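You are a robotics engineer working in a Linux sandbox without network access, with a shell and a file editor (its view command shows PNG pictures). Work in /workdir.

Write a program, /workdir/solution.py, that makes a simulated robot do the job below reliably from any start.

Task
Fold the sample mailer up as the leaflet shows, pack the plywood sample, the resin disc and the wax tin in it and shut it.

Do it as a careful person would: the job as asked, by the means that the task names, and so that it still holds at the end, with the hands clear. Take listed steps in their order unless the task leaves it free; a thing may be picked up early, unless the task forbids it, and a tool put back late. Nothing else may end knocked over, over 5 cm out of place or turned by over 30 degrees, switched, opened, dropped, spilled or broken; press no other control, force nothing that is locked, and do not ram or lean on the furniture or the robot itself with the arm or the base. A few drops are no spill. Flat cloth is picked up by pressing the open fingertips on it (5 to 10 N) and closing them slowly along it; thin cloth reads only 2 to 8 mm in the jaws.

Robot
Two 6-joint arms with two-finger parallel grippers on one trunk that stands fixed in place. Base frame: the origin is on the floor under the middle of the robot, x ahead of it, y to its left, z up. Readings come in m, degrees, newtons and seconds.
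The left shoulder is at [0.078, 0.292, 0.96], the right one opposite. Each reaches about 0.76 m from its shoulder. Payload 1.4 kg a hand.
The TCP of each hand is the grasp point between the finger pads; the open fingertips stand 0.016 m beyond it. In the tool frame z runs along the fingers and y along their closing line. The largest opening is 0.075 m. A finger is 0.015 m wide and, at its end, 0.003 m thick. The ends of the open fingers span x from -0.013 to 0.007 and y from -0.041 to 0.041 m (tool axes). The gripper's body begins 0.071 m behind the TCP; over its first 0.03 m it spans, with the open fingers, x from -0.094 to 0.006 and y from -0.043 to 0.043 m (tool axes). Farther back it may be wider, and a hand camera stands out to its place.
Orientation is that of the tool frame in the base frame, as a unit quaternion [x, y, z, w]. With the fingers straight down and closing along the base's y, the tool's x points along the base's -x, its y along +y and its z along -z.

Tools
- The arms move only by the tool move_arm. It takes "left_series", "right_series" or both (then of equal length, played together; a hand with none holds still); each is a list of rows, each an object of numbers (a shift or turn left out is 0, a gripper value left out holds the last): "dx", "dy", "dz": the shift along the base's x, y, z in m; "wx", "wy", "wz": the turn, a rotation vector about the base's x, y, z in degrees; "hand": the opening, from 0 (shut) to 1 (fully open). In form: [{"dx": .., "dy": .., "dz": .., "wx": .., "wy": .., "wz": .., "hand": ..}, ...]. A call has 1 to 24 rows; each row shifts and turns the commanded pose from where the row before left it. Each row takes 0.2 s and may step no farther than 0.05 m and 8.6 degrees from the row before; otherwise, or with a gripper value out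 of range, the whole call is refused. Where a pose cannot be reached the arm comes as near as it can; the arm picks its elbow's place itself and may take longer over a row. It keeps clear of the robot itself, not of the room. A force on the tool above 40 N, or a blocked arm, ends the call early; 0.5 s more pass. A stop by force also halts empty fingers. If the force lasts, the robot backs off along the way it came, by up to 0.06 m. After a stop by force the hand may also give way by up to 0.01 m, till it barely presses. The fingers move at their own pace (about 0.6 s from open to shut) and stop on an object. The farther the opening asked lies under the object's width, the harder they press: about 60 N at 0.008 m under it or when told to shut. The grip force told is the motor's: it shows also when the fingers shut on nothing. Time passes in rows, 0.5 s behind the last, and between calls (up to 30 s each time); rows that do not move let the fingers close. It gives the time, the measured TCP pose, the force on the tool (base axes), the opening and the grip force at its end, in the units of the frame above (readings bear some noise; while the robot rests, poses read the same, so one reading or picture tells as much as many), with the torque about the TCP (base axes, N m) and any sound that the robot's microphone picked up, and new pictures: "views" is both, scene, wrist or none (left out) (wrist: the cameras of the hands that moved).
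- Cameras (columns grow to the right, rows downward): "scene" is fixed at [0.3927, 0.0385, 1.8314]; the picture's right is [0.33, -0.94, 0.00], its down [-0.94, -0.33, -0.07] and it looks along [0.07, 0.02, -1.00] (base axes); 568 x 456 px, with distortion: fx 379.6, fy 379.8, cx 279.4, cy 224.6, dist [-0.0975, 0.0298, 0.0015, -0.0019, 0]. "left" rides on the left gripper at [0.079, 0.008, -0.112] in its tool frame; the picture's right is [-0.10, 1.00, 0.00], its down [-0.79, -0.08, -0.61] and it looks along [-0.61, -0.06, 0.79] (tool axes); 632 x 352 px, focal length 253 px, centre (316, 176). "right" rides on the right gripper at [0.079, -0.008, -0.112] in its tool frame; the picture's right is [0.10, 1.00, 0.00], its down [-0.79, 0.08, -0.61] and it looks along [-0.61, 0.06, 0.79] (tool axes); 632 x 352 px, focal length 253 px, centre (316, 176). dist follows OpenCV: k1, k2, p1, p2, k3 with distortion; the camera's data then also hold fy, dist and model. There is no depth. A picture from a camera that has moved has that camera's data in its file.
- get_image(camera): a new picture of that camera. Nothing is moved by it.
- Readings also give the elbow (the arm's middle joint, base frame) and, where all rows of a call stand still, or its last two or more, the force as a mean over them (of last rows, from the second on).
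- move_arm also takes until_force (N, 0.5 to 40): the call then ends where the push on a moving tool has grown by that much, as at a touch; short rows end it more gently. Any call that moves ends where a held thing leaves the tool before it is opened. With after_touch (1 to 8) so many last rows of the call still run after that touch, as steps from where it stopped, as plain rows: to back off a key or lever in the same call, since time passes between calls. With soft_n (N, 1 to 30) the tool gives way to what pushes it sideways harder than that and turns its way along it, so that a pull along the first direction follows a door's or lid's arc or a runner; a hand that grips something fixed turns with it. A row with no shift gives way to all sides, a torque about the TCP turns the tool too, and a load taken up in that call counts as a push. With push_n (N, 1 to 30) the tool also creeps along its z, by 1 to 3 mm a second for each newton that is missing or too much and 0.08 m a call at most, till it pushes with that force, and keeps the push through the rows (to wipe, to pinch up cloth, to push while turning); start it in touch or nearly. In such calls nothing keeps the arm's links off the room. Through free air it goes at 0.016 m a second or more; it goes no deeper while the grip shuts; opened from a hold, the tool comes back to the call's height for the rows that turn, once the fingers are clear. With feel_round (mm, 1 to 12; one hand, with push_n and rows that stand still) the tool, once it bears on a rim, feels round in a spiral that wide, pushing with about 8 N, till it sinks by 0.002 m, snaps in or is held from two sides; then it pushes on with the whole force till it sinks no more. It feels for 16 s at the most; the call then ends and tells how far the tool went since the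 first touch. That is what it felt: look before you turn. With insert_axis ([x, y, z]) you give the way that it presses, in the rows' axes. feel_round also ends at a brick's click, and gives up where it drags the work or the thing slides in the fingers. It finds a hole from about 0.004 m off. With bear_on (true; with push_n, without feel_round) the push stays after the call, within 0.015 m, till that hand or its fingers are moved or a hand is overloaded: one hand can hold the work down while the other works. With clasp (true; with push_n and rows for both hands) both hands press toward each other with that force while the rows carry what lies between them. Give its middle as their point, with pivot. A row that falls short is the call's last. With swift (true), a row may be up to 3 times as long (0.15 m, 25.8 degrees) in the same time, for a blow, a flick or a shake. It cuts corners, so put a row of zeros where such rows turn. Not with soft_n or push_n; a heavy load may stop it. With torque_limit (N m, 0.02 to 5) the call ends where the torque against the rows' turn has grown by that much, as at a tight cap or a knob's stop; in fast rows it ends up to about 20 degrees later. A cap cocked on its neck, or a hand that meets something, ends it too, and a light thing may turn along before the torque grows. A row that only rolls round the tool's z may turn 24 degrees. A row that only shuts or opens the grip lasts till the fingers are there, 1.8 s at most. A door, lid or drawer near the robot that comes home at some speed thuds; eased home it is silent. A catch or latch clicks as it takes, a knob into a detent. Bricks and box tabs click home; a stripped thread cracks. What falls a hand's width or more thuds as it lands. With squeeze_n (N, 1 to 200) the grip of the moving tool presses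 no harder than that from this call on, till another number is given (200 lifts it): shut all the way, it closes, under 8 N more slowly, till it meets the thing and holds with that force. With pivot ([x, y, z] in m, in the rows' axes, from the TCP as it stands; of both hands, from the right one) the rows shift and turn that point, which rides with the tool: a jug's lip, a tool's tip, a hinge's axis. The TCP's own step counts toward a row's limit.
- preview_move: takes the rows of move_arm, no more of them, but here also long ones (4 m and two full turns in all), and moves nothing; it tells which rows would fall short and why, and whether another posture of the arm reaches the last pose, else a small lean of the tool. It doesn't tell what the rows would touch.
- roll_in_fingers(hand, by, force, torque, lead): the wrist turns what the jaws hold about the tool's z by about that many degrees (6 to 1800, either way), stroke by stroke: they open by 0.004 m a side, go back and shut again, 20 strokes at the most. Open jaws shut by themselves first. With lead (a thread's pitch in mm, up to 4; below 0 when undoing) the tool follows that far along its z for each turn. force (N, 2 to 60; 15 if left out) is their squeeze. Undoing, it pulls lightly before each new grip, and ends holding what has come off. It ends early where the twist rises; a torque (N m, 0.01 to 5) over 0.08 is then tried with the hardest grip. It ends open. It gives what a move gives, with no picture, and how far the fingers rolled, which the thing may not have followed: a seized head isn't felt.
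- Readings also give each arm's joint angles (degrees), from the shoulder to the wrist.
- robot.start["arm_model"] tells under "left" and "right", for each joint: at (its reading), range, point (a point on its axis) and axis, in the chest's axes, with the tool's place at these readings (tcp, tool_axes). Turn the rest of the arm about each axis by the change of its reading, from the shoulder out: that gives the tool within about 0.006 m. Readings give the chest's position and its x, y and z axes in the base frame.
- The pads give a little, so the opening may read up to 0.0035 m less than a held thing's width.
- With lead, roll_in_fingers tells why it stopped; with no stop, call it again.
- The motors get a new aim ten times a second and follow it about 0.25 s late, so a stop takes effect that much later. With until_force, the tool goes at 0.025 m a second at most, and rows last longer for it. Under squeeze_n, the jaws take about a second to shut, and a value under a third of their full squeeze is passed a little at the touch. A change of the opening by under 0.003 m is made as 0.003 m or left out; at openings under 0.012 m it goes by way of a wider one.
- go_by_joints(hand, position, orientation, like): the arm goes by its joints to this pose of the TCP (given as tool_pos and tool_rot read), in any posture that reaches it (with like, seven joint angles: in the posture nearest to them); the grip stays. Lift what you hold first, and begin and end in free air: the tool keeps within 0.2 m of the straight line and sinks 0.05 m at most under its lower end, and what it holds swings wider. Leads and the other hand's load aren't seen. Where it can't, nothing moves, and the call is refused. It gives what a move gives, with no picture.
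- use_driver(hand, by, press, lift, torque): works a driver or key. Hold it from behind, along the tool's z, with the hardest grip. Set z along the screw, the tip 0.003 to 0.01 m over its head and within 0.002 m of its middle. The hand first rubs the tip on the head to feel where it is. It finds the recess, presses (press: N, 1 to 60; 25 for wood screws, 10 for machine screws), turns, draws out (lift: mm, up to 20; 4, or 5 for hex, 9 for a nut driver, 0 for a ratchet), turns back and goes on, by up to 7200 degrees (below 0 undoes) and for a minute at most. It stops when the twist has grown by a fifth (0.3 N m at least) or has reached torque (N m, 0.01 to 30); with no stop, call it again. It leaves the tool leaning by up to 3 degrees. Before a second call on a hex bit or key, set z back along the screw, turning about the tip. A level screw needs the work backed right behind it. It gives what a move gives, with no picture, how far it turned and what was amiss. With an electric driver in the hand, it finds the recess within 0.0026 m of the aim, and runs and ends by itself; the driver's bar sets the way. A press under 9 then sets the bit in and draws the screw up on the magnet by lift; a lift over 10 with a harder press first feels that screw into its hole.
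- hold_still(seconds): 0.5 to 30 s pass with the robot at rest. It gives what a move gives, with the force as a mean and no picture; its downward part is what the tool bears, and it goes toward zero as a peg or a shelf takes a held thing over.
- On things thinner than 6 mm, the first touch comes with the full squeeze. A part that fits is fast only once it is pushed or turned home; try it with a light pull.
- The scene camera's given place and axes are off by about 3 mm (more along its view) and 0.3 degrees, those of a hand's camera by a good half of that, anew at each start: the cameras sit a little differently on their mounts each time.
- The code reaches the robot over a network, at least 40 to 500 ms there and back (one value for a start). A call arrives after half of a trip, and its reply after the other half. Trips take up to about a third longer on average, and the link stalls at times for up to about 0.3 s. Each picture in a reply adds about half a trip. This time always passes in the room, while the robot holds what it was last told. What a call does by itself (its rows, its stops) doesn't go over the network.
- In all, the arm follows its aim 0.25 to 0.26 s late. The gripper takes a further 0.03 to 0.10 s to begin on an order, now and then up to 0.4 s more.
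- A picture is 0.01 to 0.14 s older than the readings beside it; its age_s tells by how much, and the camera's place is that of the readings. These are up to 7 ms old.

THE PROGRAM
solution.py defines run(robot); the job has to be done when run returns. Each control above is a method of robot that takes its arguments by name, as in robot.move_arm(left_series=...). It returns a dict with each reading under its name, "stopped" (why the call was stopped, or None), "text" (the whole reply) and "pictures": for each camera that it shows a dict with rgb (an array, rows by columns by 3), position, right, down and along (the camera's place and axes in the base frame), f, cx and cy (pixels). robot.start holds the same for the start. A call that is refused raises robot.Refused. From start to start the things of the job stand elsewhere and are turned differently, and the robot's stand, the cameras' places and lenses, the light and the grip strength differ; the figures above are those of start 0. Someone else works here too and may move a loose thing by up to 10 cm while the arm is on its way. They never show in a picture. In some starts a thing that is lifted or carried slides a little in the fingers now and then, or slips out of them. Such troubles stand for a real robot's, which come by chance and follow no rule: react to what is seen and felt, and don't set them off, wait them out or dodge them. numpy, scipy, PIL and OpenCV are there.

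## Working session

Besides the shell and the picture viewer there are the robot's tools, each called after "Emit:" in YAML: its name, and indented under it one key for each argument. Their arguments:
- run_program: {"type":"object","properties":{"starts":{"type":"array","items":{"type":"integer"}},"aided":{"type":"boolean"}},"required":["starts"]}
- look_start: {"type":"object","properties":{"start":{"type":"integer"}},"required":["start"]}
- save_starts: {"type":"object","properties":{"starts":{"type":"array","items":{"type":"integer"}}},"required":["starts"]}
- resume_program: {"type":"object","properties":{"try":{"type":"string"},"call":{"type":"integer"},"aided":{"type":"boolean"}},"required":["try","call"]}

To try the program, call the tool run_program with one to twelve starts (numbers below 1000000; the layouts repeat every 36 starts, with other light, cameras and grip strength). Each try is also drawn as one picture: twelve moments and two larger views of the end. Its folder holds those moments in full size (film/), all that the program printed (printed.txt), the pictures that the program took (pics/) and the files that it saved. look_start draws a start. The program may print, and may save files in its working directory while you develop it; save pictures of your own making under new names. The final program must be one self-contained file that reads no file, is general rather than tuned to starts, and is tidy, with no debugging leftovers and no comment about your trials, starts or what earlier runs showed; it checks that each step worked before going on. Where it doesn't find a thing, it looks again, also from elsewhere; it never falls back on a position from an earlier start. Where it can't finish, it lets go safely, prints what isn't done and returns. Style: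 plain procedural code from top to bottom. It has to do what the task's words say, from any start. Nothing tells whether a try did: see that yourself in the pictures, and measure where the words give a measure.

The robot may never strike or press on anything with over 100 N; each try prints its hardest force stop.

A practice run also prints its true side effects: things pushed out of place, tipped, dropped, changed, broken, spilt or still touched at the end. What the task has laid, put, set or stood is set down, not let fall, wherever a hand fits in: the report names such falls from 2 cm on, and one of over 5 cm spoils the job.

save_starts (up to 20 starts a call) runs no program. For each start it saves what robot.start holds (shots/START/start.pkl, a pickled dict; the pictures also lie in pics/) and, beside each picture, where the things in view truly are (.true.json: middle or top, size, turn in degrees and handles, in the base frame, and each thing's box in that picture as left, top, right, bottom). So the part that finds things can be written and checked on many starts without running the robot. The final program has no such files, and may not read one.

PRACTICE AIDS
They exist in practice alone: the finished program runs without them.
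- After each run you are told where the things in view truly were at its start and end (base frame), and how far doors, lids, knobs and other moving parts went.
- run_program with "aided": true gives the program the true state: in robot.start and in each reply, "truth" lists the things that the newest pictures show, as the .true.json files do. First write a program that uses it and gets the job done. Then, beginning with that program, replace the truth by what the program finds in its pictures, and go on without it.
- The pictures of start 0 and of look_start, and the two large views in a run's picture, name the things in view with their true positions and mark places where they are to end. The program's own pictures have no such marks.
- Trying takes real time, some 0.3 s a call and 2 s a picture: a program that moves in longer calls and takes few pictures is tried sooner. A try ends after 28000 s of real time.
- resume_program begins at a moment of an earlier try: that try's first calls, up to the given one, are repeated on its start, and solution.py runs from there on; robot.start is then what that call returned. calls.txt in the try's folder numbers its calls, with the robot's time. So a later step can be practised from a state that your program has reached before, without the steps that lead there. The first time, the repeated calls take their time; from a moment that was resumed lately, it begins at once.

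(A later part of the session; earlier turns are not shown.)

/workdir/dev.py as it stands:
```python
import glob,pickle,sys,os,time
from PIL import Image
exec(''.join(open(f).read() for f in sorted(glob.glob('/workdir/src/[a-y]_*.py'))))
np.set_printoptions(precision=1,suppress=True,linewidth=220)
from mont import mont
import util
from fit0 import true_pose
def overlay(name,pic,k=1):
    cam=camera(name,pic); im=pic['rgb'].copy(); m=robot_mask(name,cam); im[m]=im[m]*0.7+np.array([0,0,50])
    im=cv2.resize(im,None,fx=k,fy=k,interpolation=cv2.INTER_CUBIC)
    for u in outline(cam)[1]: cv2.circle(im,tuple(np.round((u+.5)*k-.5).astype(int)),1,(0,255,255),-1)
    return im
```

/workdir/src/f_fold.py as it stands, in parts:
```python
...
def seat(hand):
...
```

```bash
cd /workdir && cat src/f_fold.py src/h_shut.py src/z_debug.py
```

```text
# ---------------------------------------------------------------- folding

def wait(seconds):
    take(S["robot"].hold_still(seconds=seconds))


def poke(hand, name, y, tool, lift, enough):
    """Gets a flat panel to stand off the table, by a push on its edge and a quick lift through the given places."""
    def pad(x, z):
        return at(hand, (x, y, z), tool, 60, -1)

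    edge = 135.5 if name == "wing" else 219.0
    go(hand, pad(edge + 8, 45))
    look(hand)
    for push in (18, 20, 22, 24):
        go(hand, pad(edge + 7, 5))
        press(hand, 10, 4)
        level = tip_of(hand, -1)[2]
        go(hand, pad(edge + 6, level), pad(edge - 4, level), pad(edge - push, level - 1.2), speed=40)
        say(f'push {push} level {level:.1f}', hand, finger=-1)
        go(hand, *[pad(x - push, z + level) for x, z in lift], speed=250)
        wait(2)
        say('up', hand, finger=-1)
        go(hand, pad(edge, lift[-1][1]), pad(edge + 12, 45))
        expect({hand + " " + name: 16}, 12)
        if name == "top":
            expect({hand + " outer": 2, hand + " inner": 2}, 3)
        may_have_slid(1.5, 0.7)
        look(hand)
        say('free', hand, finger=-1); est()
        if free_edge(hand, "wing" if name == "wing" else "inner", edge)[2] > enough:
            return
    raise Trouble(f"the {hand} {name} did not come up")


def free_edge(hand, panel, x):
    """Where the point of a panel is now that lay at this x when flat."""
    r, shift = panel_frames(own_folds(hand))["right " + panel]
    return r @ [x, 160 if panel == "wing" else 0, 0] + shift


def lid_tool(angle):
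    return held(*[np.interp(angle, [0, 40, 75, 110, 146], values) for values in
                  ([65, 62, 85, 130, 170], [52, 52, 48, 42, 35], [-25, -27, -10, 10, 20])])


def lift_by_wing(hand, crease, angle):
    """Slides a finger under the raised wing to its root, and bends the blank up about a crease that is held down."""
    tool = held(80, 54, -12)

    def root(lift, x=80):
        return at(hand, turn([lift, 0, 0]) @ [x, 165 - crease, 0] + [0, crease, 0], tool)

    go(hand, at(hand, (150, 165, 60), tool), at(hand, (146, 165, 5), tool))
    go(hand, at(hand, (89, 165, 5), tool), speed=60)
    say('wedged', hand)
    go(hand, root(5, 84), *map(root, np.linspace(12, angle, 7)), speed=120)
    wait(3)
    snap('scene'); say('lifted', hand)
    go(hand, *map(root, np.linspace(angle, 22, 6)[1:]))
    go(hand, root(18, 150))


def own_folds(hand, **changes):
    """The creases' angles with this hand's end of the box taken as the right one."""
    angles = {name.replace(hand, "right"): angle for name, angle in folds().items() if OTHER[hand] not in name}
    return {**angles, **{name if name in PANELS else "right " + name.replace("_", " "): angle
                         for name, angle in changes.items()}}


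def ear_tool(name, angle):
    if name == "front ear":
        return held(45, 33, -10)
    return held(*[np.interp(angle, [0, 45, 90, 120, 155], values) for values in
                  ([45, 45, 45, 48, 55], [43, 41, 42, 42, 42], [-15, -18, -55, -80, -92])])


def fold_ear(hand, name):
    """Sweeps an ear round till it nearly lies on its wall, so that it springs back to square."""
    def pose(angle, gap=0.0):
        return against(hand, "right " + name, (122, -64 if name == "front ear" else 66),
                       own_folds(hand, **{name: angle}), ear_tool(name, angle), gap)

    r, _ = mailer_frame()
    outward = r @ [-SIDE[hand], 0, 0]
    start = folds()[hand + " " + name]
    go(hand, shifted(pose(start, 10), 50 * outward + [0, 0, 50]), pose(start, 10))
    say('before', hand)
    follow(hand, map(pose, (25, 50, 75, 100, 122, 142, 157, 160)))
    wait(3)
    say('held', hand)
    go(hand, *[pose(angle, 4) for angle in (135, 110, 85, 65)])
    go(hand, shifted(pose(65, 4), 50 * outward + [0, 0, 50]))
    expect({hand + " " + name: 92}, 8)


def push_front(hand, angles, seconds):
    """Bends the front wall in through these angles."""
    tool = held(180, 38, 0)

    def pose(angle, gap=0.0):
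        spot = (38, -46.5 - np.interp(angle, [28, 60, 90], [26, 38, 47]))
        return against(hand, "front", spot, own_folds(hand, front=angle), tool, gap, level=True)

    start = folds()["front"]
    go(hand, shifted(pose(start, 12), [0, 0, 50]), pose(start, 12))
    follow(hand, map(pose, angles), mailer_frame()[0] @ [0, 12 if start < 50 else 3, 0])
    wait(seconds)
    say('held', hand)
    go(hand, *[pose(angle, 4) for angle in (130, 110, 90, 70) if angle < angles[-1]])
    go(hand, at(hand, (100, -100, 90), tool))
    expect({"front": 81}, 4)


def push_back(hand, angles, seconds):
    """Bends the back wall in through these angles, by a push on the far corner of the flap."""
    def pose(angle, gap=0.0):
        bent = np.interp(angle, [start, start + 20], [0, 10 if start < 55 else 4])
        return against(hand, "flap", (64, 215), own_folds(hand, back=angle, lid=bent), lid_tool(angle), gap)

    start, outward = folds()["back"], mailer_frame()[0] @ [-SIDE[hand], 0, 0]
    go(hand, at(hand, (200, 60, 150), lid_tool(start)), shifted(pose(start, 14), 100 * outward), pose(start, 14))
    follow(hand, map(pose, angles))
    wait(seconds)
    say('held', hand)
    go(hand, *[pose(angle, 4) for angle in (125, 105, 85, 65) if angle < angles[-1]])
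    go(hand, shifted(pose(65, 4), 110 * outward))
    expect({"back": 79, "lid": 2}, 4)


def tilted(tilt, lean=30):
    """Jaws across a side wall, the hand tilted outward, and leaning to the front to keep clear of the lid."""
    return turn([0, tilt, 0]) @ held(90, lean, -90)


def crease_side(hand):
    """Stands a side's inner wall up by a push on its edge, and bends it far back, so that it stays square."""
    def pad(x, z, tilt):
        return at(hand, (x, -20, z), tilted(tilt, 26), 70, -1)

    poke(hand, "top", -20, tilted(6, 26), [(210, 30), (197, 62)], 9)
    x, _, z = free_edge(hand, "inner", 219)
    z = max(6, z - 8)
    go(hand, pad(x + 12, z, 20), pad(x - 3, z, 20))
    go(hand, pad(194, max(z, 26), 20), pad(181, 46, 20), pad(163, 56, 22))
    snap('scene'); say('up', hand, finger=-1)
    go(hand, pad(147, 47, 28), pad(129, 41, 32), pad(113, 31, 35), pad(107, 20, 35))
    wait(3)
    snap('scene'); say('over', hand, finger=-1)
    go(hand, pad(125, 36, 35), pad(150, 48, 28), pad(180, 45, 10))
    expect({hand + " top": 88, hand + " inner": 5, hand + " outer": 2}, 6)


def raise_side(hand):
    """Lifts the outer wall by the standing inner wall, so that it stays off the table."""
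    def grip(outer, opening=0.0):
        tilt = -0.1 * outer
        tip = 98.2 + 58 * cos(outer) + 36 * sin(tilt), -14, 1.3 + 58 * sin(outer) + 36 * cos(tilt)
        return at(hand, tip, tilted(tilt), opening)

    go(hand, grip(0, 44))
    go(hand, grip(0), squeeze_n=30)
    say('gripped', hand)
    go(hand, *map(grip, (15, 30, 45, 60, 76)))
    wait(2)
    snap('scene'); say('raised', hand)
    go(hand, *map(grip, (60, 45)))
    go(hand, grip(45, 50), squeeze_n=200)
    go(hand, at(hand, (135, -15, 125), tilted(0), 46), at(hand, (190, -15, 120), tilted(25), 46))
    expect({hand + " outer": 42, hand + " top": 66, hand + " inner": 0}, 8)


def roll_side(hand):
    """Takes the side's top between the jaws, rolls it over the ears and squeezes the tab into its slot."""
    def jaws(x, z, tilt, opening):
        return at(hand, (x, np.interp(z, [10, 38], [0, -8]) if tilt < 10 else -8 - tilt / 6, z),
                  tilted(tilt, 32 - tilt / 7), opening, -1)

    def across(x, opening, z=12):
        return at(hand, (x, 0, z), tilted(0, 32), opening)

    go(hand, jaws(215, 50, 52, 54), jaws(176, 18, 52, 54), jaws(150, 15, 52, 54))
    snap('scene'); say('before', hand, finger=-1)
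    if not follow(hand, [jaws(*values) for values in (
            (134, 28, 52, 54), (115, 43, 52, 54), (100, 48, 50, 54), (99, 48, 38, 54), (100, 44, 20, 52),
            (102, 38, 2, 48), (103, 24, 0, 44), (103, 12, 0, 40))]):
        raise Trouble('blocked')
    go(hand, across(89, 30))
    snap('scene'); say('narrowed', hand)
    go(hand, across(89, 0), squeeze_n=200)
    snap('scene'); say('squeezed', hand)
    seat(hand)


def seat(hand):
    def across(x, opening, z=12):
        return at(hand, (x, 0, z), tilted(0, 32), opening)

    clicks = S["clicks"]
    go(hand, across(94, 0))
    wall = tip_of(hand)[0]
    for _ in range(4):
        go(hand, across(wall, 18), across(wall, 18, 26))
        go(hand, across(wall, 0, 26), squeeze_n=2)
        tab(hand, 'light')
        go(hand, across(wall, 0, 11), speed=15)
        tab(hand, 'dragged')
        go(hand, across(wall, 18))
        tab(hand, 'open')
        if S["clicks"] > clicks:
            break
    go(hand, across(wall, 30), squeeze_n=200)
    go(hand, at(hand, (wall, -7, 78), tilted(0), 30), at(hand, (wall - 2, -7, 78), tilted(0)))
    go(hand, at(hand, (wall - 2, -7, 64), tilted(0)))
    press(hand, 10, 4)
    snap('scene'); say('pressed', hand)
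    go(hand, at(hand, (wall, -10, 90), tilted(0)), at(hand, (170, -10, 110), tilted(15)))
    expect({hand + " " + name: 90 for name in ("outer", "top", "inner")}, 3)
    expect({hand + " " + name: 90 for name in ("front ear", "back ear")}, 1)
    expect({"front": 88, "back": 87}, 2)


# ---------------------------------------------------------------- shutting

def grip_front(hand, x=48, lean=14, force=24):
    """Takes the front wall between the jaws and presses the box on the table."""
    tool = held(180, lean, 0)
    go(hand, at(hand, (x + 15, -60, 100), tool, 30), at(hand, (x + 8, -47.5, 72), tool, 30),
       at(hand, (x, -47.5, 38), tool, 30))
    go(hand, at(hand, (x, -47.5, 38), tool))
    press(hand, force, 5)
    say('front gripped', hand)


def free_front(hand):
    go(hand, shifted(aimed(hand), [0, 0, true_arm(hand)[0][2] - aimed(hand)[0][2]]))
    go(hand, (*aimed(hand)[:2], 30))
    let_go(hand, 55)


def fold_wing(hand):
    """Sweeps a wing forward with one finger, till the jaws can pinch it against the lid."""
    tool = held(180, 55, 0)
    r, shift = panel_frames(folds())["lid"]
    _, lid, z = r @ [0, 156, CARD / 2] + shift

    def front_pad(x, y):
        return at(hand, (x, lid + y, z), tool, max(0, 14 - y), 1)

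    go(hand, at(hand, (175, 20, 130), held(160, 50, 0)), at(hand, (160, lid + 30, z), held(165, 55, 0)), front_pad(117, 30))
    say('behind', hand, finger=1)
    follow(hand, [front_pad(*place) for place in ((117, -5), (113, -22), (102, -34), (86, -39), (70, -36), (60, -28))])
    go(hand, at(hand, (58, lid - 4, z), tool, 42))
    go(hand, at(hand, (58, lid - 4, z), tool, 10))
    wait(3)
    snap('scene'); say('pinched', hand)
    go(hand, at(hand, (58, lid - 4, z), tool, 42))
    go(hand, front_pad(66, -36), front_pad(110, -40), at(hand, (165, 0, 130), held(160, 50, 0), 54))
    expect({hand + " wing": 98}, 8)


def on_lid(panel, y, lid, flap, x=0.0, depth=0.0):
    """Where a point of the lid or the flap is at these angles; depth counts from the outer face inward."""
    r, shift = panel_frames({"back": np.interp(lid, [-6, 0, 9], [85, 89, 91]), "lid": lid, "flap": flap})[panel]
    return r @ [x, y, depth] + shift


def bend_flap(hand):
    """Grips the flap by its corner and turns it forward, while the lid is kept from coming along."""
    def grip(lid, flap, opening=0.0, out=0.0):
        tip = on_lid("flap", 219 + 0.5 * out, lid, flap, 58 + 0.87 * out, CARD / 2)
        return at(hand, tip, turn([lid + flap - 2, 0, 0]) @ held(180, 58, 0), opening)

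    lid = folds()["lid"]
    go(hand, at(hand, (150, 20, 190), held(165, 50, 0), 40), grip(lid, 0, 40, 50), grip(lid, 0, 40))
    go(hand, grip(lid, 0))
    say('flap gripped', hand)
    follow(hand, [grip(*angles) for angles in ((-3, 20), (-7, 42), (-11, 62), (-14, 82))])
    wait(3)
    snap('scene'); say('flap bent', hand)
    go(hand, grip(-12, 64), grip(-4, 48))
    go(hand, grip(-4, 48, 24))
    go(hand, grip(-4, 48, 24, 60))
    expect({"lid": -3, "flap": 47}, 6)


def shut_lid(hand):
    """Pinches the flap's crease between the fingertips, leads the flap in behind the front wall and presses."""
    def tool(pitch):
        return turn([pitch, 0, 0]) @ held(180, 8, 0)

    def pinch(lid, flap, pitch, opening, sink=0.0):
        tip = on_lid("flap", 194.3 + 22, lid, flap, 5)
        return at(hand, tip - [0, 0, sink], tool(pitch), opening, 1)

    def push(lid, pitch, opening):
        return at(hand, on_lid("lid", 172, lid, 90, 5), tool(pitch), opening, -1)

    lid, flap = folds()["lid"], folds()["flap"]
    go(hand, at(hand, (110, 40, 200), held(170, 30, -25), 26), pinch(lid, flap, 5, 26, -22), pinch(lid, flap, 0, 26, -3))
    for values in ((7, 52, 0, 26, 1), (13, 70, -4, 26, 2), (14, 95, -8, 26, 3), (15, 122, -10, 24, 3), (25, 122, -3, 24, 4),
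                   (35, 122, 7, 24, 4), (45, 122, 17, 24, 4), (55, 122, 26, 24, 4), (64, 120, 30, 24, 4), (72, 115, 30, 26, 4)):
        go(hand, pinch(*values), speed=80)
        snap('scene'); say(f'{values}', hand)
    go(hand, push(74, 15, 32), push(78, -5, 34))
    snap('scene'); say('in', hand)
    go(hand, push(84, -10, 34), push(88, -10, 34), speed=60)
    snap('scene'); say('down', hand)
    press(hand, 15, 4)
    wait(3)
    snap('scene'); say('pressed', hand)
    go(hand, shifted((*aimed(hand)[:2], 60), [0, 0, 60]))
# ==== development only
import pickle, copy, time, os
np.set_printoptions(precision=1, suppress=True, linewidth=220)
LOG=[]; MOVES=[]; T0=time.time()
SHORT={'front wall':'front','back wall':'back','lid':'lid','tuck flap':'flap'}
for _h in HANDS:
    SHORT.update({_h+' '+a:_h+' '+b for a,b in (('front ear','front ear'),('back ear','back ear'),('lid wing','wing'),('outer wall','outer'),('wall top','top'),('inner wall','inner'))})
def abbr(n): return ''.join(w[0] for w in n.split()).upper() if ' ' in n else n
def truth_of(r):
    T={t['name']:t for t in (r.get('truth') or [])}
    return T,{SHORT[k[14:]]:t['now'] for k,t in T.items() if k[14:] in SHORT}
def say(tag,*hands,**kw):
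    r=S['reply']; T,A=truth_of(r); m=T.get('sample mailer')
    print(f"#{S.get('n',0)} {r['time']:.0f}s/{time.time()-T0:.0f} {tag}",*[f"{h[0].upper()} {tip_of(h,kw.get('finger',0))} F{np.array(r[h+'_force'])} o{r[h+'_opening']*1000:.0f}" for h in hands],
          ' '.join(f"{abbr(k)}={A[k]:.1f}" for k in CREASES if k in A and abs(A[k])>=0.3), (f"M{np.array(m['centre'])*1000} {m['yaw']:.0f} t{m['tilt']}" if m else ''),flush=True)
def est(tag=''):
    sd=np.sqrt(np.diag(S['cov']))[FOLDS]
    print('   est',tag,S['x'][POSE],' '.join(f"{abbr(k)}={a:.0f}~{s:.0f}" for (k,a),s in zip(folds().items(),sd) if abs(a)>=2),flush=True)
_take=take
def take(reply):
    S['n']=S.get('n',0)+1
    extra=[x for x in reply['text'].split('\n') if x and not x.startswith(('left_','right_','time','chest','stops so far')) and 'joints allow' not in x]
    if any('as much as was asked' in x for x in extra): pass
    elif extra or reply['stopped']: print('   !!',S['n'],[x[:260] for x in extra] or reply['stopped'],flush=True)
    MOVES.append((S['n'],copy.deepcopy(S['sent']),{k:v for k,v in reply.items() if k!='pictures'},S['x'].copy()))
    return _take(reply)
_use=use_picture
def use_picture(name,picture):
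    S['n']=S.get('n',0)+1
    before=(S['x'].copy(),S['cov'].copy(),dict(S['grey']))
    share=_use(name,picture)
    LOG.append(dict(n=S['n'],name=name,picture=picture,reply={k:v for k,v in S['reply'].items() if k!='pictures'},before=before,x=S['x'].copy(),share=share))
    if share<0.7: print('   pic',S['n'],name,round(share,2))
    return share
def checkpoint():
    pickle.dump({k:v for k,v in S.items() if k!='robot'},open(f"state_{S['n']}.pkl",'wb')); print('   checkpoint',S['n'],flush=True)
def restore(robot,path):
    S.update(pickle.load(open(path,'rb'))); S['robot']=robot; S['reply']=dict(S['reply'],**{k:v for k,v in robot.start.items() if k!='pictures'}) if 'left_tool_pos' in robot.start else S['reply']
def aided_start(robot):
    start_state(); S.update(robot=robot,reply=robot.start,pictures={},n=0)
    S['sent']={h:(*read_pose(h),75.0) for h in HANDS}
    m=truth_of(robot.start)[0]['sample mailer']
    for j,v in enumerate([m['centre'][0]*1000,m['centre'][1]*1000,m['yaw']]): reset(j,v,0.6)
def snap(*names):
    for n in names:
        r=S['robot'].get_image(camera=n); S['n']+=1
        if 'truth' in r: S['reply']=dict(S['reply'],truth=r['truth'])
def run(robot):
    try: experiment(robot)
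    finally: pickle.dump(LOG,open('log.pkl','wb')); pickle.dump(MOVES,open('moves.pkl','wb'))
def sync():
    """aided: take mailer pose and folds from the truth"""
    T,A=truth_of(S['reply']); m=T.get('sample mailer')
    if m:
        for j,v in enumerate([m['centre'][0]*1000,m['centre'][1]*1000,m['yaw']]): reset(j,v,0.6)
    expect(A,0.5)
def rewind(robot,run,state,n):
    """state of an earlier checkpoint, with the commands and estimate of call n of that run"""
    restore(robot,f'/workdir/runs/{state}')
    m=[m for m in pickle.load(open(f'/workdir/runs/{run}/moves.pkl','rb')) if m[0]<=n][-1]
    S['sent'],S['x'],S['n']=m[1],m[3],n
    if 'left_tool_pos' not in robot.start or robot.start['time']==0: S['reply']=m[2]
def tab(hand,tag):
    snap('scene'); A=truth_of(S['reply'])[1]; o,t,i=[A.get(hand+' '+k,np.nan) for k in('outer','top','inner')]; r=S['reply']
    print(f"#{S['n']} {tag} O={o:.1f} T={t:.1f} I={i:.1f} tab x={98.2+58*cos(o)+6.9*cos(o+t)+59.2*cos(o+t+i):.2f} z={1.3+58*sin(o)+6.9*sin(o+t)+59.2*sin(o+t+i):.2f} open {r[hand+'_opening']*1000:.1f} grip {r[hand+'_grip_force']:.0f} F{np.array(r[hand+'_force'])} tip {tip_of(hand)}",flush=True)
```

```bash
cd /workdir && cat src/b_see.py
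```

```text
# ---------------------------------------------------------------- seeing
# One state vector, with its covariance, holds the mailer's pose and creases, the offsets of each arm's joints, the
# errors of the cameras' mounts, and the play that is new in each picture. Every picture refines it.

POSE = slice(0, 3)
FOLDS = slice(3, 19)
OFFSETS = {"left": slice(19, 25), "right": slice(25, 31)}
MOUNT = {"left": slice(31, 37), "right": slice(37, 43), "scene": slice(43, 49)}
PLAY = slice(49, 55)


def start_state():
    spread = np.zeros(55)
    spread[POSE], spread[FOLDS], spread[PLAY] = (10, 10, 3), 0.3, (0.3, 0.3, 0.3, 0.6, 0.6, 0.6)
    spread[MOUNT["scene"]] = 0.3, 0.3, 0.3, 3, 3, 4
    for hand in HANDS:
        spread[OFFSETS[hand]] = 0.5, 0.5, 0.7, 2, 2, 2.5
        spread[MOUNT[hand]] = 0.2, 0.2, 0.2, 1.6, 1.6, 1.6
    S.update(x=np.zeros(55), cov=np.diag(spread ** 2), grey={})


def folds():
    return dict(zip(CREASES, S["x"][FOLDS]))


def reset(index, value, spread):
    S["x"][index] = value
    S["cov"][index, :] = S["cov"][:, index] = 0
    S["cov"][index, index] = spread ** 2


def expect(angles, spread):
    """Says where creases should stand now, and how sure that is."""
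    for name, angle in angles.items():
        reset(FOLDS.start + CREASES.index(name), angle, spread)


def may_have_slid(distance, angle):
    S["cov"][POSE, POSE] += np.diag([distance, distance, angle]) ** 2


def mailer_frame():
    x, y, yaw = S["x"][POSE]
    return turn([0, 0, yaw]), np.array([x, y, TABLE])


def joints(hand):
    return np.delete(np.array(S["reply"][hand + "_joint angles"], float), 2)


def read_pose(hand):
    reply = S["reply"]
    return np.array(reply[hand + "_tool_pos"]) * 1000, Rotation.from_quat(reply[hand + "_tool_rot"]).as_matrix()


def true_arm(hand):
    """The arm as it truly stands: its reading, put right by the joints' offsets."""
    position, tool = read_pose(hand)
    plain, plain_tool, _, _ = forward(hand, joints(hand))
    true, true_tool, points, axes = forward(hand, joints(hand) + S["x"][OFFSETS[hand]])
    return position + true - plain, true_tool @ plain_tool.T @ tool, points, axes


def camera(name, picture):
    """Where the camera truly is, and the twists (state index, axis, point) by which the state moves it."""
    axes = np.array([picture["right"], picture["down"], picture["along"]], float).T
    place, mount, twists = np.array(picture["position"]) * 1000, S["x"][MOUNT[name]], []
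    if name in HANDS:
        position, tool = read_pose(name)
        true, true_tool, points, joint_axes = true_arm(name)
        play = S["x"][PLAY]
        r = turn(play[:3]) @ true_tool @ tool.T
        place, axes = true + play[3:] + r @ (place - position), r @ axes
        twists += [(OFFSETS[name].start + j, joint_axes[j], points[j]) for j in range(6)]
        twists += [(PLAY.start + j, np.eye(3)[j % 3], true if j < 3 else None) for j in range(6)]
    twists += [(MOUNT[name].start + j, axes[:, j % 3], place if j < 3 else None) for j in range(6)]
    return {"place": place + axes @ mount[3:], "axes": axes @ turn(mount[:3]), "twists": twists,
            "f": np.array([picture["f"], picture.get("fy", picture["f"])]),
            "centre": np.array([picture["cx"], picture["cy"]]), "dist": picture.get("dist"),
            "shape": picture["rgb"].shape[:2]}


def project(cam, points):
    local = (points - cam["place"]) @ cam["axes"]
    flat = local[..., :2] / np.maximum(local[..., 2:], 5.0)
    if cam["dist"] is not None:
        k1, k2, p1, p2, k3 = cam["dist"]
        x, y = flat[..., 0], flat[..., 1]
        r2 = np.minimum(x * x + y * y, 1.6)
        gain = 1 + k1 * r2 + k2 * r2 ** 2 + k3 * r2 ** 3
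        flat = np.stack([x * gain + 2 * p1 * x * y + p2 * (r2 + 2 * x * x),
                         y * gain + p1 * (r2 + 2 * y * y) + 2 * p2 * x * y], -1)
    return flat * cam["f"] + cam["centre"]


def sample(image, pixels):
    pixels = np.clip(pixels, -9000, 9000).astype(np.float32)
    return cv2.remap(image, pixels[..., 0], pixels[..., 1], cv2.INTER_LINEAR, borderValue=np.nan)


def paint(mask, cam, points, convex=True):
    """Fills the picture of a polygon, or of a convex body, as far as it lies before the camera."""
    depth = (points - cam["place"]) @ cam["axes"][:, 2] - 10
    kept = []
    for i in range(len(points)):
        if depth[i] >= 0:
            kept.append(points[i])
        for j in range(i) if convex else [(i + 1) % len(points)]:
            if depth[i] * depth[j] < 0:
                kept.append(points[i] + (points[j] - points[i]) * depth[i] / (depth[i] - depth[j]))
    if len(kept) > 2:
        pixels = np.round(np.clip(project(cam, np.array(kept)), -20000, 20000) * 4).astype(np.int32)
        cv2.fillPoly(mask, [cv2.convexHull(pixels) if convex else pixels], 1, shift=2)


def robot_mask(name, cam):
    """The pixels that the robot's own arms may cover."""
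    mask = np.zeros(cam["shape"], np.uint8)
    ball = np.array([[x, y, z] for x in (-1, 0, 1) for y in (-1, 0, 1) for z in (-1, 0, 1) if (x + y + z) % 2], float)
    ball /= np.linalg.norm(ball, axis=1)[:, None]
    for hand in HANDS:
        position, tool, points, axes = true_arm(hand)
        for piece in hand_hulls(S["reply"][hand + "_opening"] * 1000):
            paint(mask, cam, position + (piece + (hand != name) * 3 * np.sign(piece - piece.mean(0))) @ tool.T)
        if hand != name:
            rods = [(points[1], points[2], 55), (points[2], points[3], 55), (points[3], points[4], 70),
                    (points[4], position + tool @ [-44, 0, -110], 50),
                    (points[4], points[4] + 65 * SIDE[hand] * axes[4], 48),
                    (position + tool @ [0, 0, -125], position + tool @ [85, 0, -118], 22)]
            for a, b, radius in rods:
                paint(mask, cam, np.vstack([a + radius * ball, b + radius * ball]))
    if name in HANDS:
        mask[255:, 170:470] = 1
    else:
        paint(mask, cam, np.array([[x, y, z] for x in (-130, 125) for y in (-400, 400) for z in (860, 920)], float))
    return cv2.dilate(mask, np.ones((9, 9) if name in HANDS else (3, 3))) > 0


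def tint(rgb):
    """How much redder than blue each pixel is: the same in light and in shade."""
    soft = cv2.GaussianBlur(rgb.astype(np.float32), (0, 0), 0.7)
    return np.log((soft[..., 0] + 2) / (soft[..., 2] + 2)), soft.max(-1)


def card_map(name, rgb, hidden):
    """1 on card, 0 on the grey table, NaN behind the robot."""
    colour, light = tint(rgb)
    if name not in S["grey"]:
        counts = np.histogram(colour[~hidden & (light > 50)], np.arange(-0.4, 1.4, 0.01))[0].astype(float)
        counts = cv2.GaussianBlur(counts[None], (0, 0), 2.5)[0]
        S["grey"][name] = -0.395 + 0.01 * np.argmax(counts[:-38] * counts[38:])
    card = np.clip((colour - S["grey"][name]) / 0.38, 0, 1).astype(np.float32)
    card[light < 18] = 0
    card[hidden] = np.nan
    return card


def outline(cam):
    """The points of the mailer's outline in this view: places, pixels, outward directions, sample numbers."""
    r, origin = mailer_frame()
    frames = [(r @ a, r @ b + origin) for a, b in panel_frames(folds()).values()]
    mask = np.zeros(cam["shape"], np.uint8)
    for (a, b), (_, _, _, corners) in zip(frames, PANELS.values()):
        for face in (-CARD / 2, CARD / 2):
            paint(mask, cam, (corners + [0, 0, face]) @ a.T + b, convex=False)
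    turns, shifts = np.array([a for a, _ in frames])[EDGE_PANEL], np.array([b for _, b in frames])[EDGE_PANEL]
    points = np.einsum("nij,nj->ni", turns, EDGE) + shifts
    outward, face = np.einsum("nij,nj->ni", turns, EDGE_NORMAL), turns[:, :, 2]
    pixels = project(cam, points)
    along = project(cam, points + np.cross(face, outward)) - pixels
    stride = np.linalg.norm(along, axis=1) + 1e-9
    normals = np.c_[along[:, 1], -along[:, 0]] / stride[:, None]
    normals *= np.sign(((project(cam, points + outward) - pixels) * normals).sum(1))[:, None]
    points = points + face * CARD / 2 * np.sign(((project(cam, points + face) - pixels) * normals).sum(1))[:, None]
    pixels = project(cam, points)
    beyond = sample(mask.astype(np.float32), pixels[:, None] + normals[:, None] * np.array([2.5, 5])[:, None])
    seen = np.flatnonzero((beyond.max(1) < 0.3) & ((points - cam["place"]) @ cam["axes"][:, 2] > 25) & (stride > 0.1))
    return points[seen], pixels[seen], normals[seen], seen


def slopes(cam, points, pixels, normals, seen):
    """How far each outline point moves along its direction, in pixels, for each element of the state."""
    gradient = np.stack([((project(cam, points + 0.1 * e) - pixels) * normals).sum(1) / 0.1 for e in np.eye(3)], 1)
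    r, origin = mailer_frame()
    frames = panel_frames(folds())
    table = np.zeros((len(points), len(S["x"])))
    table[:, :2] = gradient[:, :2]
    table[:, 2] = np.radians(np.cross(points - origin, gradient)[:, 2])
    for k, name in enumerate(CREASES):
        (a, b), (_, point, axis, _) = frames[name], PANELS[name]
        lever = points - origin - r @ (a @ point + b)
        table[:, FOLDS.start + k] = np.radians(np.cross(lever, gradient) @ (r @ a @ axis)) * CARRIED[k, seen]
    for index, axis, point in cam["twists"]:
        table[:, index] = -(gradient @ axis if point is None else np.radians(np.cross(points - point, gradient) @ axis))
    return table


def find_edges(card, pixels, normals, reach):
    """The nearest step from card to no card along each direction, within reach: its distance and strength."""
    steps = np.arange(-reach.max() - 2, reach.max() + 2.1, 0.5)
    profile = sample(card, pixels[:, None] + steps[None, :, None] * normals[:, None])
    drop, steps = np.nan_to_num(profile[:, :-8] - profile[:, 8:]), steps[4:-4]
    best = (drop * (abs(steps) <= reach[:, None]) * (1 - 0.3 * abs(steps) / reach[:, None])).argmax(1)
    strength = drop[np.arange(len(best)), best] * (abs(steps[best]) <= reach)
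    weight = np.clip(drop - 0.6 * strength[:, None], 0, 1) * (abs(np.arange(len(steps)) - best[:, None]) < 7)
    return (weight * steps).sum(1) / (weight.sum(1) + 1e-9), strength


def refine(name, picture, card, prior, reaches):
    """Fits the state to the picture's edges. Returns the information matrix and the matched share and count."""
    inverse_cov = np.linalg.inv(S["cov"])
    information, share, count = inverse_cov, 0.0, 0
    for limit in reaches:
        cam = camera(name, picture)
        points, pixels, normals, seen = outline(cam)
        if len(seen) < 8:
            return inverse_cov, 0.0, 0
        table = slopes(cam, points, pixels, normals, seen)
        reach = np.clip(2.5 * np.sqrt(((table @ S["cov"]) * table).sum(1)) + 2, 3, limit)
        gap, strength = find_edges(card, pixels, normals, reach)
        found, step = strength > 0.35, np.zeros(len(prior))
        for _ in range(4):
            weight = found * 0.3 / (1 + ((gap - table @ step) / np.maximum(0.8, reach / 4)) ** 2)
            information = inverse_cov + table.T @ (table * weight[:, None])
            step = np.linalg.solve(information, table.T @ (weight * gap) + inverse_cov @ (prior - S["x"]))
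        S["x"] = S["x"] + step
        visible = np.isfinite(sample(card, pixels[:, None] + normals[:, None] * np.array([-3, 3])[:, None]).sum(1))
        count = int((found & (abs(gap - table @ step) < 1.8)).sum())
        share = count / max(1, visible.sum())
    return information, share, count


def rough_aim(name, picture, card):
    """A first guess at a wrist's offsets, from a search for the turn that puts card inside the outline."""
    cam = camera(name, picture)
    points, pixels, normals, seen = outline(cam)
    table = slopes(cam, points, pixels, normals, seen)[:, OFFSETS[name]][:, 3:]
    guesses = np.stack(np.meshgrid(*[np.arange(-7, 7.1, 1.0)] * 3), -1).reshape(-1, 3)
    moved = pixels + (guesses @ table.T)[..., None] * normals
    score = np.nansum(sample(card, moved - 6 * normals) - sample(card, moved + 6 * normals), 1)
    S["x"][OFFSETS[name]][3:] += guesses[np.argmax(score - 0.2 * (guesses ** 2).sum(1))]


def sight_fingers(hand, picture):
    """Finds how the camera sits on its mount, from where the open fingers show in its picture."""
    dark = -np.log(cv2.GaussianBlur(picture["rgb"].astype(np.float32).mean(2), (0, 0), 0.6) + 8)
    position, tool, _, _ = true_arm(hand)
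    shift = S["x"][MOUNT[hand]][3:]
    for reach in (10.0, 7.0, 4.0, 3.0, 2.0):
        cam, points, normals = camera(hand, picture), [], []
        for side in (1, -1):
            corners = position + (FINGER_END + [0, S["reply"][hand + "_opening"] * 500, 0]) * [1, side, 1] @ tool.T
            pixels = project(cam, corners)
            ring = cv2.convexHull(pixels.astype(np.float32), returnPoints=False)[:, 0]
            for i, j in zip(ring, np.roll(ring, -1)):
                run, length = pixels[j] - pixels[i], np.linalg.norm(pixels[j] - pixels[i])
                count = max(1, int(length / 3)) if min(i, j) < 4 else 0
                points += [corners[i] + (corners[j] - corners[i]) * (k + 0.5) / count for k in range(count)]
                normals += [np.array([run[1], -run[0]]) / length] * count
        points, normals = np.array(points), np.array(normals)
        pixels = project(cam, points)
        table = np.stack([((project(cam, points - axis) - pixels) * normals).sum(1) for axis in cam["axes"].T], 1)
        gap, strength = find_edges(dark, pixels, normals, np.full(len(points), reach))
        weight = (strength > 0.15) / (1 + (gap / (reach / 2)) ** 2)
        shift += np.linalg.solve(table.T @ (table * weight[:, None]) + 0.2 * np.eye(3),
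                                 table.T @ (weight * gap) - 0.2 * shift)
    for j in range(3):
        reset(MOUNT[hand].start + 3 + j, shift[j], 0.5 if weight.mean() > 0.5 else 1.6)


def use_picture(name, picture):
    """Refines the state from one picture; says which share of the outline in view lay where it should."""
    first = name not in S["grey"]
    for j, spread in enumerate((0.3, 0.3, 0.3, 0.6, 0.6, 0.6)):
        reset(PLAY.start + j, 0.0, spread)
    if first and name in HANDS:
        sight_fingers(name, picture)
    card = card_map(name, picture["rgb"], robot_mask(name, camera(name, picture)))
    prior = S["x"].copy()
    if first and name in HANDS:
        rough_aim(name, picture, card)
    information, share, count = refine(name, picture, card, prior, (24, 18, 13, 9, 6, 4, 3, 3))
    if share < 0.5 or count < 20:
        S["x"] = prior
        if first:
            del S["grey"][name]
        return 0.0
    S["cov"] = np.linalg.inv(information)
    return share
```

```bash
cd /workdir
ls runs/056_start15/ ; cat runs/056_start15/printed.txt | cut -c1-330; cat mock.py; cat d9.py; cat mont.py
```

```text
calls.txt
film
film.png
log.pkl
moves.pkl
pics
printed.txt
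solution.py
state_376.pkl
state_433.pkl
state_452.pkl
#360 light O=90.0 T=69.9 I=110.2 tab x=91.82 z=2.47 open 9.0 grip 19 F[ 0.7 -1.3 -0.2] tip [95.5  0.3 25.7]
   !! 361 ['heard: click']
#362 dragged O=90.0 T=94.4 I=86.1 tab x=91.84 z=-0.43 open 9.4 grip 21 F[-11.    3.1  27.7] tip [94.7  4.5 18.2]
#364 open O=89.5 T=94.4 I=84.8 tab x=90.48 z=-0.36 open 18.4 grip 0 F[-0.1 -0.8  2.1] tip [95.1  1.1 13. ]
#369 444s/68 pressed L [93.7 -6.7 64.9] F[-5.4  1.4 11.4] o0 front=89.3 LFE=89.4 LBE=89.4 LW=-3.8 LO=89.7 LT=94.6 LI=84.7 RFE=89.4 RBE=89.4 RO=89.5 RT=94.8 RI=84.5 M[417.  89. 741.] -95 t0
#371 446s/72 free L [171.  -10.4 109.2] F[-2.6 -0.3 -1.3] o0 front=89.3 back=89.3 lid=-1.2 LW=-3.8 LO=89.5 LT=94.6 RFE=89.4 RBE=89.4 RO=89.5 RT=94.8 RI=84.5 M[417.  90. 741.] -95 t0
   est  [417.2  91.8 -94.7] front=87~1 back=89~1 LFE=90~1 LBE=90~1 LW=-3~1 LO=88~1 LT=90~3 LI=90~3 RFE=90~1 RBE=90~1 RO=88~1 RT=90~3 RI=90~3
   checkpoint 376
#388 464s/101 front gripped R [ 47.9 -48.2  32.6] F[-0.7  0.1 22.2] o2 front=89.4 back=89.4 lid=-1.0 LFE=89.4 LW=-3.7 LT=94.6 RBE=89.4 RO=89.5 RT=94.8 RI=84.5 M[411.  90. 742.] -96 t0
#389 467s/108 behind L [117.2  77.8 110.3] F[ 3.4 -1.   1.4] o0 front=89.4 back=89.4 lid=-1.0 LBE=89.4 LW=-3.7 LT=94.6 RBE=89.4 RO=89.5 RT=94.8 RI=84.5 M[411.  90. 742.] -95 t0
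#399 479s/136 pinched L [ 60.1  43.1 111.3] F[-1.9 -0.7  0.4] o10 front=89.1 lid=-1.1 flap=1.2 LBE=89.4 LW=167.8 LT=94.7 LI=84.5 RBE=89.4 RO=89.5 RT=94.9 RI=84.4 M[412.  90. 742.] -96 t0
#402 483s/143 free R [ 47.5 -47.8  32.5] F[-3.2 -2.9 22.5] o2 L [167.2  -0.5 129.4] F[ 1.2 -0.5 -1.8] o54 front=89.1 back=89.1 lid=-1.0 LW=97.1 LO=89.5 LT=94.7 RBE=89.4 RO=89.5 RT=94.9 RI=84.4 M[412.  90. 742.] -95 t0
   est  [410.7  93.3 -94.5] front=89~0 back=89~0 LFE=90~1 LBE=90~1 LW=97~7 LO=88~1 LT=90~3 LI=90~3 RFE=90~1 RBE=90~1 RO=88~1 RT=89~3 RI=90~3
#416 497s/163 front gripped L [ 49.4 -48.4  35.2] F[-2.9  0.5 24.3] o2 front=90.0 back=89.3 lid=-0.9 LFE=89.4 LBE=89.4 LW=97.0 LO=89.5 LT=94.7 LI=84.5 RT=94.9 M[409.  90. 742.] -95 t0
#417 499s/167 behind R [118.5  77.7 108.3] F[-2.7 -1.   0.6] o0 front=90.1 back=89.3 LFE=89.4 LBE=89.4 LW=97.0 LO=89.5 LT=94.7 LI=84.5 RO=89.5 RT=94.9 M[409.  90. 742.] -95 t0
   !! 420 ['the left forearm leant on something, up to 4 N']
#427 512s/200 pinched R [ 58.6  42.8 108.7] F[-1.2 -1.7  1. ] o10 front=90.4 lid=1.9 LFE=89.4 LBE=89.4 LW=97.0 LO=89.5 LT=94.8 LI=84.5 RW=169.0 RT=94.9 M[409.  90. 742.] -95 t0
#430 515s/210 free L [ 49.3 -48.   35.3] F[-2.2  1.7 23.1] o2 R [163.7  -0.9 126.4] F[ 5.   1.6 -1.2] o54 front=90.3 back=90.1 lid=0.3 LFE=89.4 LBE=89.4 LW=97.0 LO=89.5 LT=94.8 LI=84.5 RW=97.9 RT=94.9 M[409.  90. 742.] -95 t0
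   est  [406.3  92.6 -94.5] front=89~0 back=89~0 LFE=90~1 LBE=90~1 LW=99~6 LO=89~0 LT=89~3 LI=90~3 RFE=90~1 RBE=90~1 RW=97~7 RO=88~1 RT=89~3 RI=90~3
   checkpoint 433
#435 520s/221 flap gripped R [ 57.6  50.1 173.4] F[-2.3 -1.   0. ] o2 front=90.6 back=90.5 lid=1.9 flap=-4.4 LW=97.0 LO=89.5 LT=94.8 LI=84.5 RW=97.9 RT=94.9 RI=84.4 M[409.  90. 742.] -95 t0
#441 529s/245 flap bent R [ 57.6  60.1 154.3] F[-1.8 -1.   3.1] o2 front=90.2 back=85.5 lid=-9.3 flap=79.6 LW=97.0 LO=89.5 LT=94.8 LI=84.4 RBE=89.3 RW=97.9 RT=94.9 M[410.  90. 741.] -95 t0
#452 538s/261 flap free lid=-0.8 flap=43.0 LFE=89.4 LW=97.0 LO=89.5 LT=94.8 LI=84.5 RW=97.8 RO=89.5 RT=94.9 RI=84.4 M[410.  91. 742.] -95 t0
   est  [409.3  94.1 -94.4] front=89~0 back=89~0 flap=43~1 LFE=90~1 LBE=90~1 LW=98~2 LO=88~0 LT=89~3 LI=90~3 RFE=90~1 RBE=90~1 RW=94~3 RO=88~0 RT=89~3 RI=90~3
   checkpoint 452
#456 545s/268 (7, 52, 0, 26, 1) L [  4.6  30.6 162.2] F[ 5.7 -3.8  4.5] o27 front=90.2 back=90.9 lid=7.6 flap=54.6 LW=97.0 LT=94.8 LI=84.5 RBE=89.4 RW=97.8 RO=89.5 RT=94.9 RI=84.4 M[410.  91. 741.] -95 t0
#458 546s/271 (13, 70, -4, 26, 2) L [  5.1  16.4 150.3] F[-2.4  0.5  4.4] o27 front=90.2 back=91.3 lid=14.3 flap=68.0 LW=97.0 LO=89.6 LT=94.8 LI=84.5 RW=97.8 RO=89.6 RT=94.9 RI=84.4 M[410.  91. 741.] -95 t0
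#460 548s/273 (14, 95, -8, 26, 3) L [  6.5   6.8 140. ] F[-7.6  2.7  5.6] o27 front=90.2 back=91.3 lid=21.4 flap=74.5 LFE=89.4 LW=97.0 LO=89.6 LT=94.8 LI=84.5 RW=97.8 RO=89.6 RT=94.9 M[410.  91. 741.] -95 t0
#462 549s/277 (15, 122, -10, 24, 3) L [  7.3  -0.1 133.3] F[-6.6  1.4  7.5] o24 front=90.2 back=91.3 lid=27.0 flap=74.9 LFE=89.4 LW=97.0 LO=89.6 LT=94.8 LI=84.5 RW=97.8 RO=89.6 RT=94.9 M[410.  91. 741.] -95 t0
#464 550s/279 (25, 122, -3, 24, 4) L [  7.  -11.5 120. ] F[ 1.6 -3.5  3.8] o24 front=90.2 back=91.3 lid=44.0 flap=63.1 LFE=89.4 LW=97.0 LO=89.6 LT=94.8 LI=84.5 RW=97.8 RT=94.9 RI=84.4 M[420.  90. 741.] -96 t0
#466 552s/283 (35, 122, 7, 24, 4) L [  6.7 -10.9 109.5] F[ 4.3 -2.4  1.5] o24 front=90.2 back=91.3 lid=54.4 flap=58.7 LFE=89.4 LW=97.0 LO=89.6 LT=94.8 LI=84.5 RW=97.8 RT=94.9 RI=84.4 M[428.  88. 741.] -99 t0
#468 553s/286 (45, 122, 17, 24, 4) L [  6.4 -17.5  99.8] F[ 0.6 -1.9  1.9] o24 front=90.2 back=91.3 lid=61.9 flap=57.4 LFE=89.4 LW=97.0 LO=89.6 LT=94.8 LI=84.5 RW=97.8 RT=94.9 RI=84.4 M[428.  88. 741.] -99 t0
#470 555s/288 (55, 122, 26, 24, 4) L [  6.6 -21.8  88.5] F[ 2.  -1.1  2.5] o24 front=90.2 back=91.3 lid=70.2 flap=55.3 LFE=89.4 LW=97.0 LO=89.6 LT=94.8 LI=84.5 RW=97.8 RT=94.9 RI=84.4 M[429.  88. 741.] -99 t0
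#472 556s/291 (64, 120, 30, 24, 4) L [  6.  -24.1  77.5] F[ 1.2 -0.9  2.5] o24 front=90.2 back=91.3 lid=77.3 flap=53.3 LFE=89.4 LW=97.0 LO=89.6 LT=94.8 LI=84.5 RW=97.8 RT=94.9 RI=84.4 M[430.  88. 741.] -99 t0
#474 558s/294 (72, 115, 30, 26, 4) L [  5.8 -25.8  69.3] F[-0.2  0.3  2. ] o27 front=90.2 back=91.3 lid=81.6 flap=51.6 LFE=89.4 LW=97.0 LO=89.6 LT=94.8 LI=84.5 RW=97.8 RT=94.9 RI=84.4 M[430.  88. 742.] -99 t0
#476 560s/298 in L [  6.1 -33.3  76.9] F[-3.6  1.1  0.9] o35 front=90.2 back=91.3 lid=80.1 flap=44.1 LFE=89.4 LW=97.0 LO=89.6 LT=94.8 LI=84.5 RW=97.8 RT=94.9 RI=84.4 M[430.  88. 743.] -99 t2
#478 561s/301 down L [  6.8 -32.   68.5] F[ 0.9 -0.6  9.8] o35 front=90.2 back=91.3 lid=86.1 flap=37.1 LFE=89.4 LW=97.0 LO=89.6 LT=94.8 LI=84.5 RW=97.8 RT=94.9 RI=84.4 M[430.  88. 742.] -99 t0
#483 568s/312 pressed L [  6.8 -31.9  67.3] F[ 0.8 -0.2 12.9] o35 front=91.0 back=91.3 lid=86.6 flap=33.7 LFE=89.4 LW=97.0 LO=89.6 LT=94.8 LI=84.5 RW=97.8 RT=94.9 RI=84.4 M[430.  88. 741.] -99 t0
#485 569s/315 free L [  6.4 -38.7 118.8] F[ 4.7 -2.6 -0.8] o60 front=90.9 back=91.2 lid=55.3 flap=34.6 LFE=89.4 LW=96.9 LO=89.6 LT=94.8 LI=84.5 RW=97.7 RT=94.9 RI=84.4 M[430.  88. 742.] -100 t0
#488 580s/332 later L [  6.1 -38.6 119. ] F[0.7 0.3 0. ] o60 front=90.6 back=91.0 lid=55.3 flap=34.7 LFE=89.4 LW=96.9 LT=94.8 LI=84.5 RW=97.7 RO=89.6 RT=94.9 M[430.  88. 742.] -100 t0
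# mock.py [x y yaw] : runs solution.py on a kinematic robot; tells reach, chest, table, hand-hand and (with -p) panel gaps
import sys,os,pickle,numpy as np,traceback
args=[a for a in sys.argv[1:] if not a.startswith('-') or a[1].isdigit()]; PAN='-p' in sys.argv; VERB='-v' in sys.argv
pose=[float(a) for a in args[:3]] if args else [393,75,-89]
os.makedirs('/tmp/mock',exist_ok=True); os.chdir('/tmp/mock')
exec(open('/workdir/solution.py').read())
_c=open('/workdir/chk.py').read(); exec(_c[_c.index('from scipy.spatial'):_c.index('def place(')])
class Mock:
    class Refused(Exception): pass
    def __init__(s):
        s.start=pickle.load(open('/workdir/shots/15/start.pkl','rb')); s.t=0; s.n=0; s.f=dict(left=0,right=0)
        s.start['truth']=[dict(name='sample mailer',centre=[pose[0]/1000,pose[1]/1000,.741],yaw=pose[2],tilt=0)]
        s.p={h:[np.array(s.start[h+'_tool_pos'])*1000,Rotation.from_quat(s.start[h+'_tool_rot']).as_matrix(),75.] for h in HANDS}
    def reply(s,stopped=None):
        r=dict(s.start,time=s.t,stopped=stopped,text='',pictures={})
        for h,(p,t,o) in s.p.items():
            low=min((p+t@(TIP+[0,f*o/2,0]))[2] for f in(1,-1))-TABLE; s.f[h]=max(0,2-low)*5; p=p+[0,0,max(0,2-low)]
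            r.update({h+'_force':[0,0,s.f[h]],h+'_tool_pos':p/1000,h+'_tool_rot':Rotation.from_matrix(t).as_quat(),h+'_opening':o/1000,h+'_joint angles':np.insert(inverse(h,p,t),2,0)})
        return r
    def move_arm(s,**k):
        ser={h:k[h+'_series'] for h in HANDS if h+'_series' in k}; n=max(map(len,ser.values())); assert 1<=n<=24
        s.t+=.6; worst={}; stop=None
        def note(key,v,lim):
            if v<lim: worst[key]=min(worst.get(key,99),round(v))
        for i in range(n):
            s.t+=.2
            for h,rows in ser.items():
                r=rows[i]; d=np.array([r.get(a,0) for a in('dx','dy','dz')])*1000; w=np.array([r.get(a,0) for a in('wx','wy','wz')],float)
                assert np.linalg.norm(d)<=50.01 and np.linalg.norm(w)<=8.6,(d,w)
                P=s.p[h]; P[0]=P[0]+d; P[1]=turn(w)@P[1]; P[2]=r.get('hand',P[2]/75)*75
                low=min((P[0]+P[1]@(TIP+[0,f*P[2]/2,0]))[2] for f in(1,-1))-TABLE
                if 'until_force' in k and low<0: P[0][2]-=low; stop='touch'
                if 'push_n' in k and low<15: P[0][2]-=low-3
                q=inverse(h,P[0],P[1]); m=np.minimum(q-RANGE[:,0],RANGE[:,1]-q); note(f'{h[0]} j{m.argmin()+1}',m.min(),10)
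                if i%2==0 or i==n-1:
                    c=chest_gap(h,P); note(f'{h[0]} chest {c[1]}',c[0],32); c=table_gap(h,P); note(f'{h[0]} table {c[1]}',c[0],12)
                    if PAN:
                        for kk,v in panel_gaps(h,P,{**folds(),**LIVE},4).items(): note(f'{h[0]} {kk}',v,4)
            if i%2==0 or i==n-1:
                if apart(balls('left',s.p['left']),balls('right',s.p['right']))<45:
                    g=hands_gap(s.p['left'],s.p['right']); note(f'hands {g[1]}-{g[2]}',g[0],28)
            if stop: break
        for key in [k for k,v in worst.items() if k.endswith('/finger') and v>=-1 and any(w in k for w in ('bottom',))]: del worst[key]
        if worst:
            st=[f"{f.name}:{f.lineno}" for f in traceback.extract_stack() if f.filename=='<string>' and f.name not in('move','go','run')][-2:]
            print('  WARN',st,worst)
        return s.reply(stop)
    def hold_still(s,seconds): s.t+=seconds; return s.reply()
    def get_image(s,camera): s.t+=.3; return dict(s.reply(),pictures=s.start['pictures'])
LIVE={}
_against=against; _expect=expect; _follow=follow; FOLLOWING=[0]
def against(hand,panel,spot,angles,*a,**k):
    if FOLLOWING[0]: LIVE.clear(); LIVE.update({n.replace('right',hand):v for n,v in angles.items()})
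    return _against(hand,panel,spot,angles,*a,**k)
def follow(*a,**k):
    FOLLOWING[0]=1; r=_follow(*a,**k); FOLLOWING[0]=0; LIVE.clear(); return r
def use_picture(name,picture): return 1.0
if not VERB: say=est=lambda *a,**k:None
checkpoint=lambda:None
_press=press
def press(hand,*a,**k):
    if tip_of(hand)[2]<30: _press(hand,*a,**k)
_restore=restore
def restore(robot,path):
    _restore(robot,path); S['x'][19:]=0
    for h in HANDS: robot.p[h]=[*map(np.array,S['sent'][h][:2]),S['sent'][h][2]]
    if args: S['x'][POSE]=pose
    S['reply']=robot.reply()
m=Mock(); run(m); print('mock ok, sim time',round(m.t))
# d9.py RUN HAND A B [finger]: aim and tip in the mailer's frame per call
import sys
exec(open('/workdir/dev.py').read())
import pickle,glob
run,hand,a,b=sys.argv[1],sys.argv[2],int(sys.argv[3]),int(sys.argv[4]); fg=int(sys.argv[5]) if len(sys.argv)>5 else 0
start_state()
for n,sent,r,x in pickle.load(open(glob.glob(f'runs/{run}*/moves.pkl')[0],'rb')):
    S['reply']=r; S['x']=x; S['sent']=sent
    if a<=n<=b: print(n, round(r['time'],1), 'aim',local(hand,aimed(hand),fg).round(1),'tip',tip_of(hand,fg).round(1),'F',r[hand+'_force'],round(r[hand+'_opening']*1000), [l[:100] for l in r['text'].split('\n') if 'heard' in l or 'stopped' in l])
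import sys,glob
from PIL import Image,ImageDraw
def mont(fs,out='v/a.png',cols=3,scale=1):
    ims=[Image.open(f) if isinstance(f,str) else Image.fromarray(f) for f in fs]
    w=int(max(i.width for i in ims)*scale);h=int(max(i.height for i in ims)*scale)
    W=Image.new('RGB',(w*cols,h*((len(ims)+cols-1)//cols)))
    for k,i in enumerate(ims):
        W.paste(i.resize((int(i.width*scale),int(i.height*scale)),Image.LANCZOS),((k%cols)*w,(k//cols)*h))
        if isinstance(fs[k],str): ImageDraw.Draw(W).text(((k%cols)*w+3,(k//cols)*h+3),fs[k].split('/')[-1],fill=(255,255,0))
    W.save(out)
if __name__=='__main__': mont(sys.argv[3:],cols=int(sys.argv[1]),scale=float(sys.argv[2]))
```

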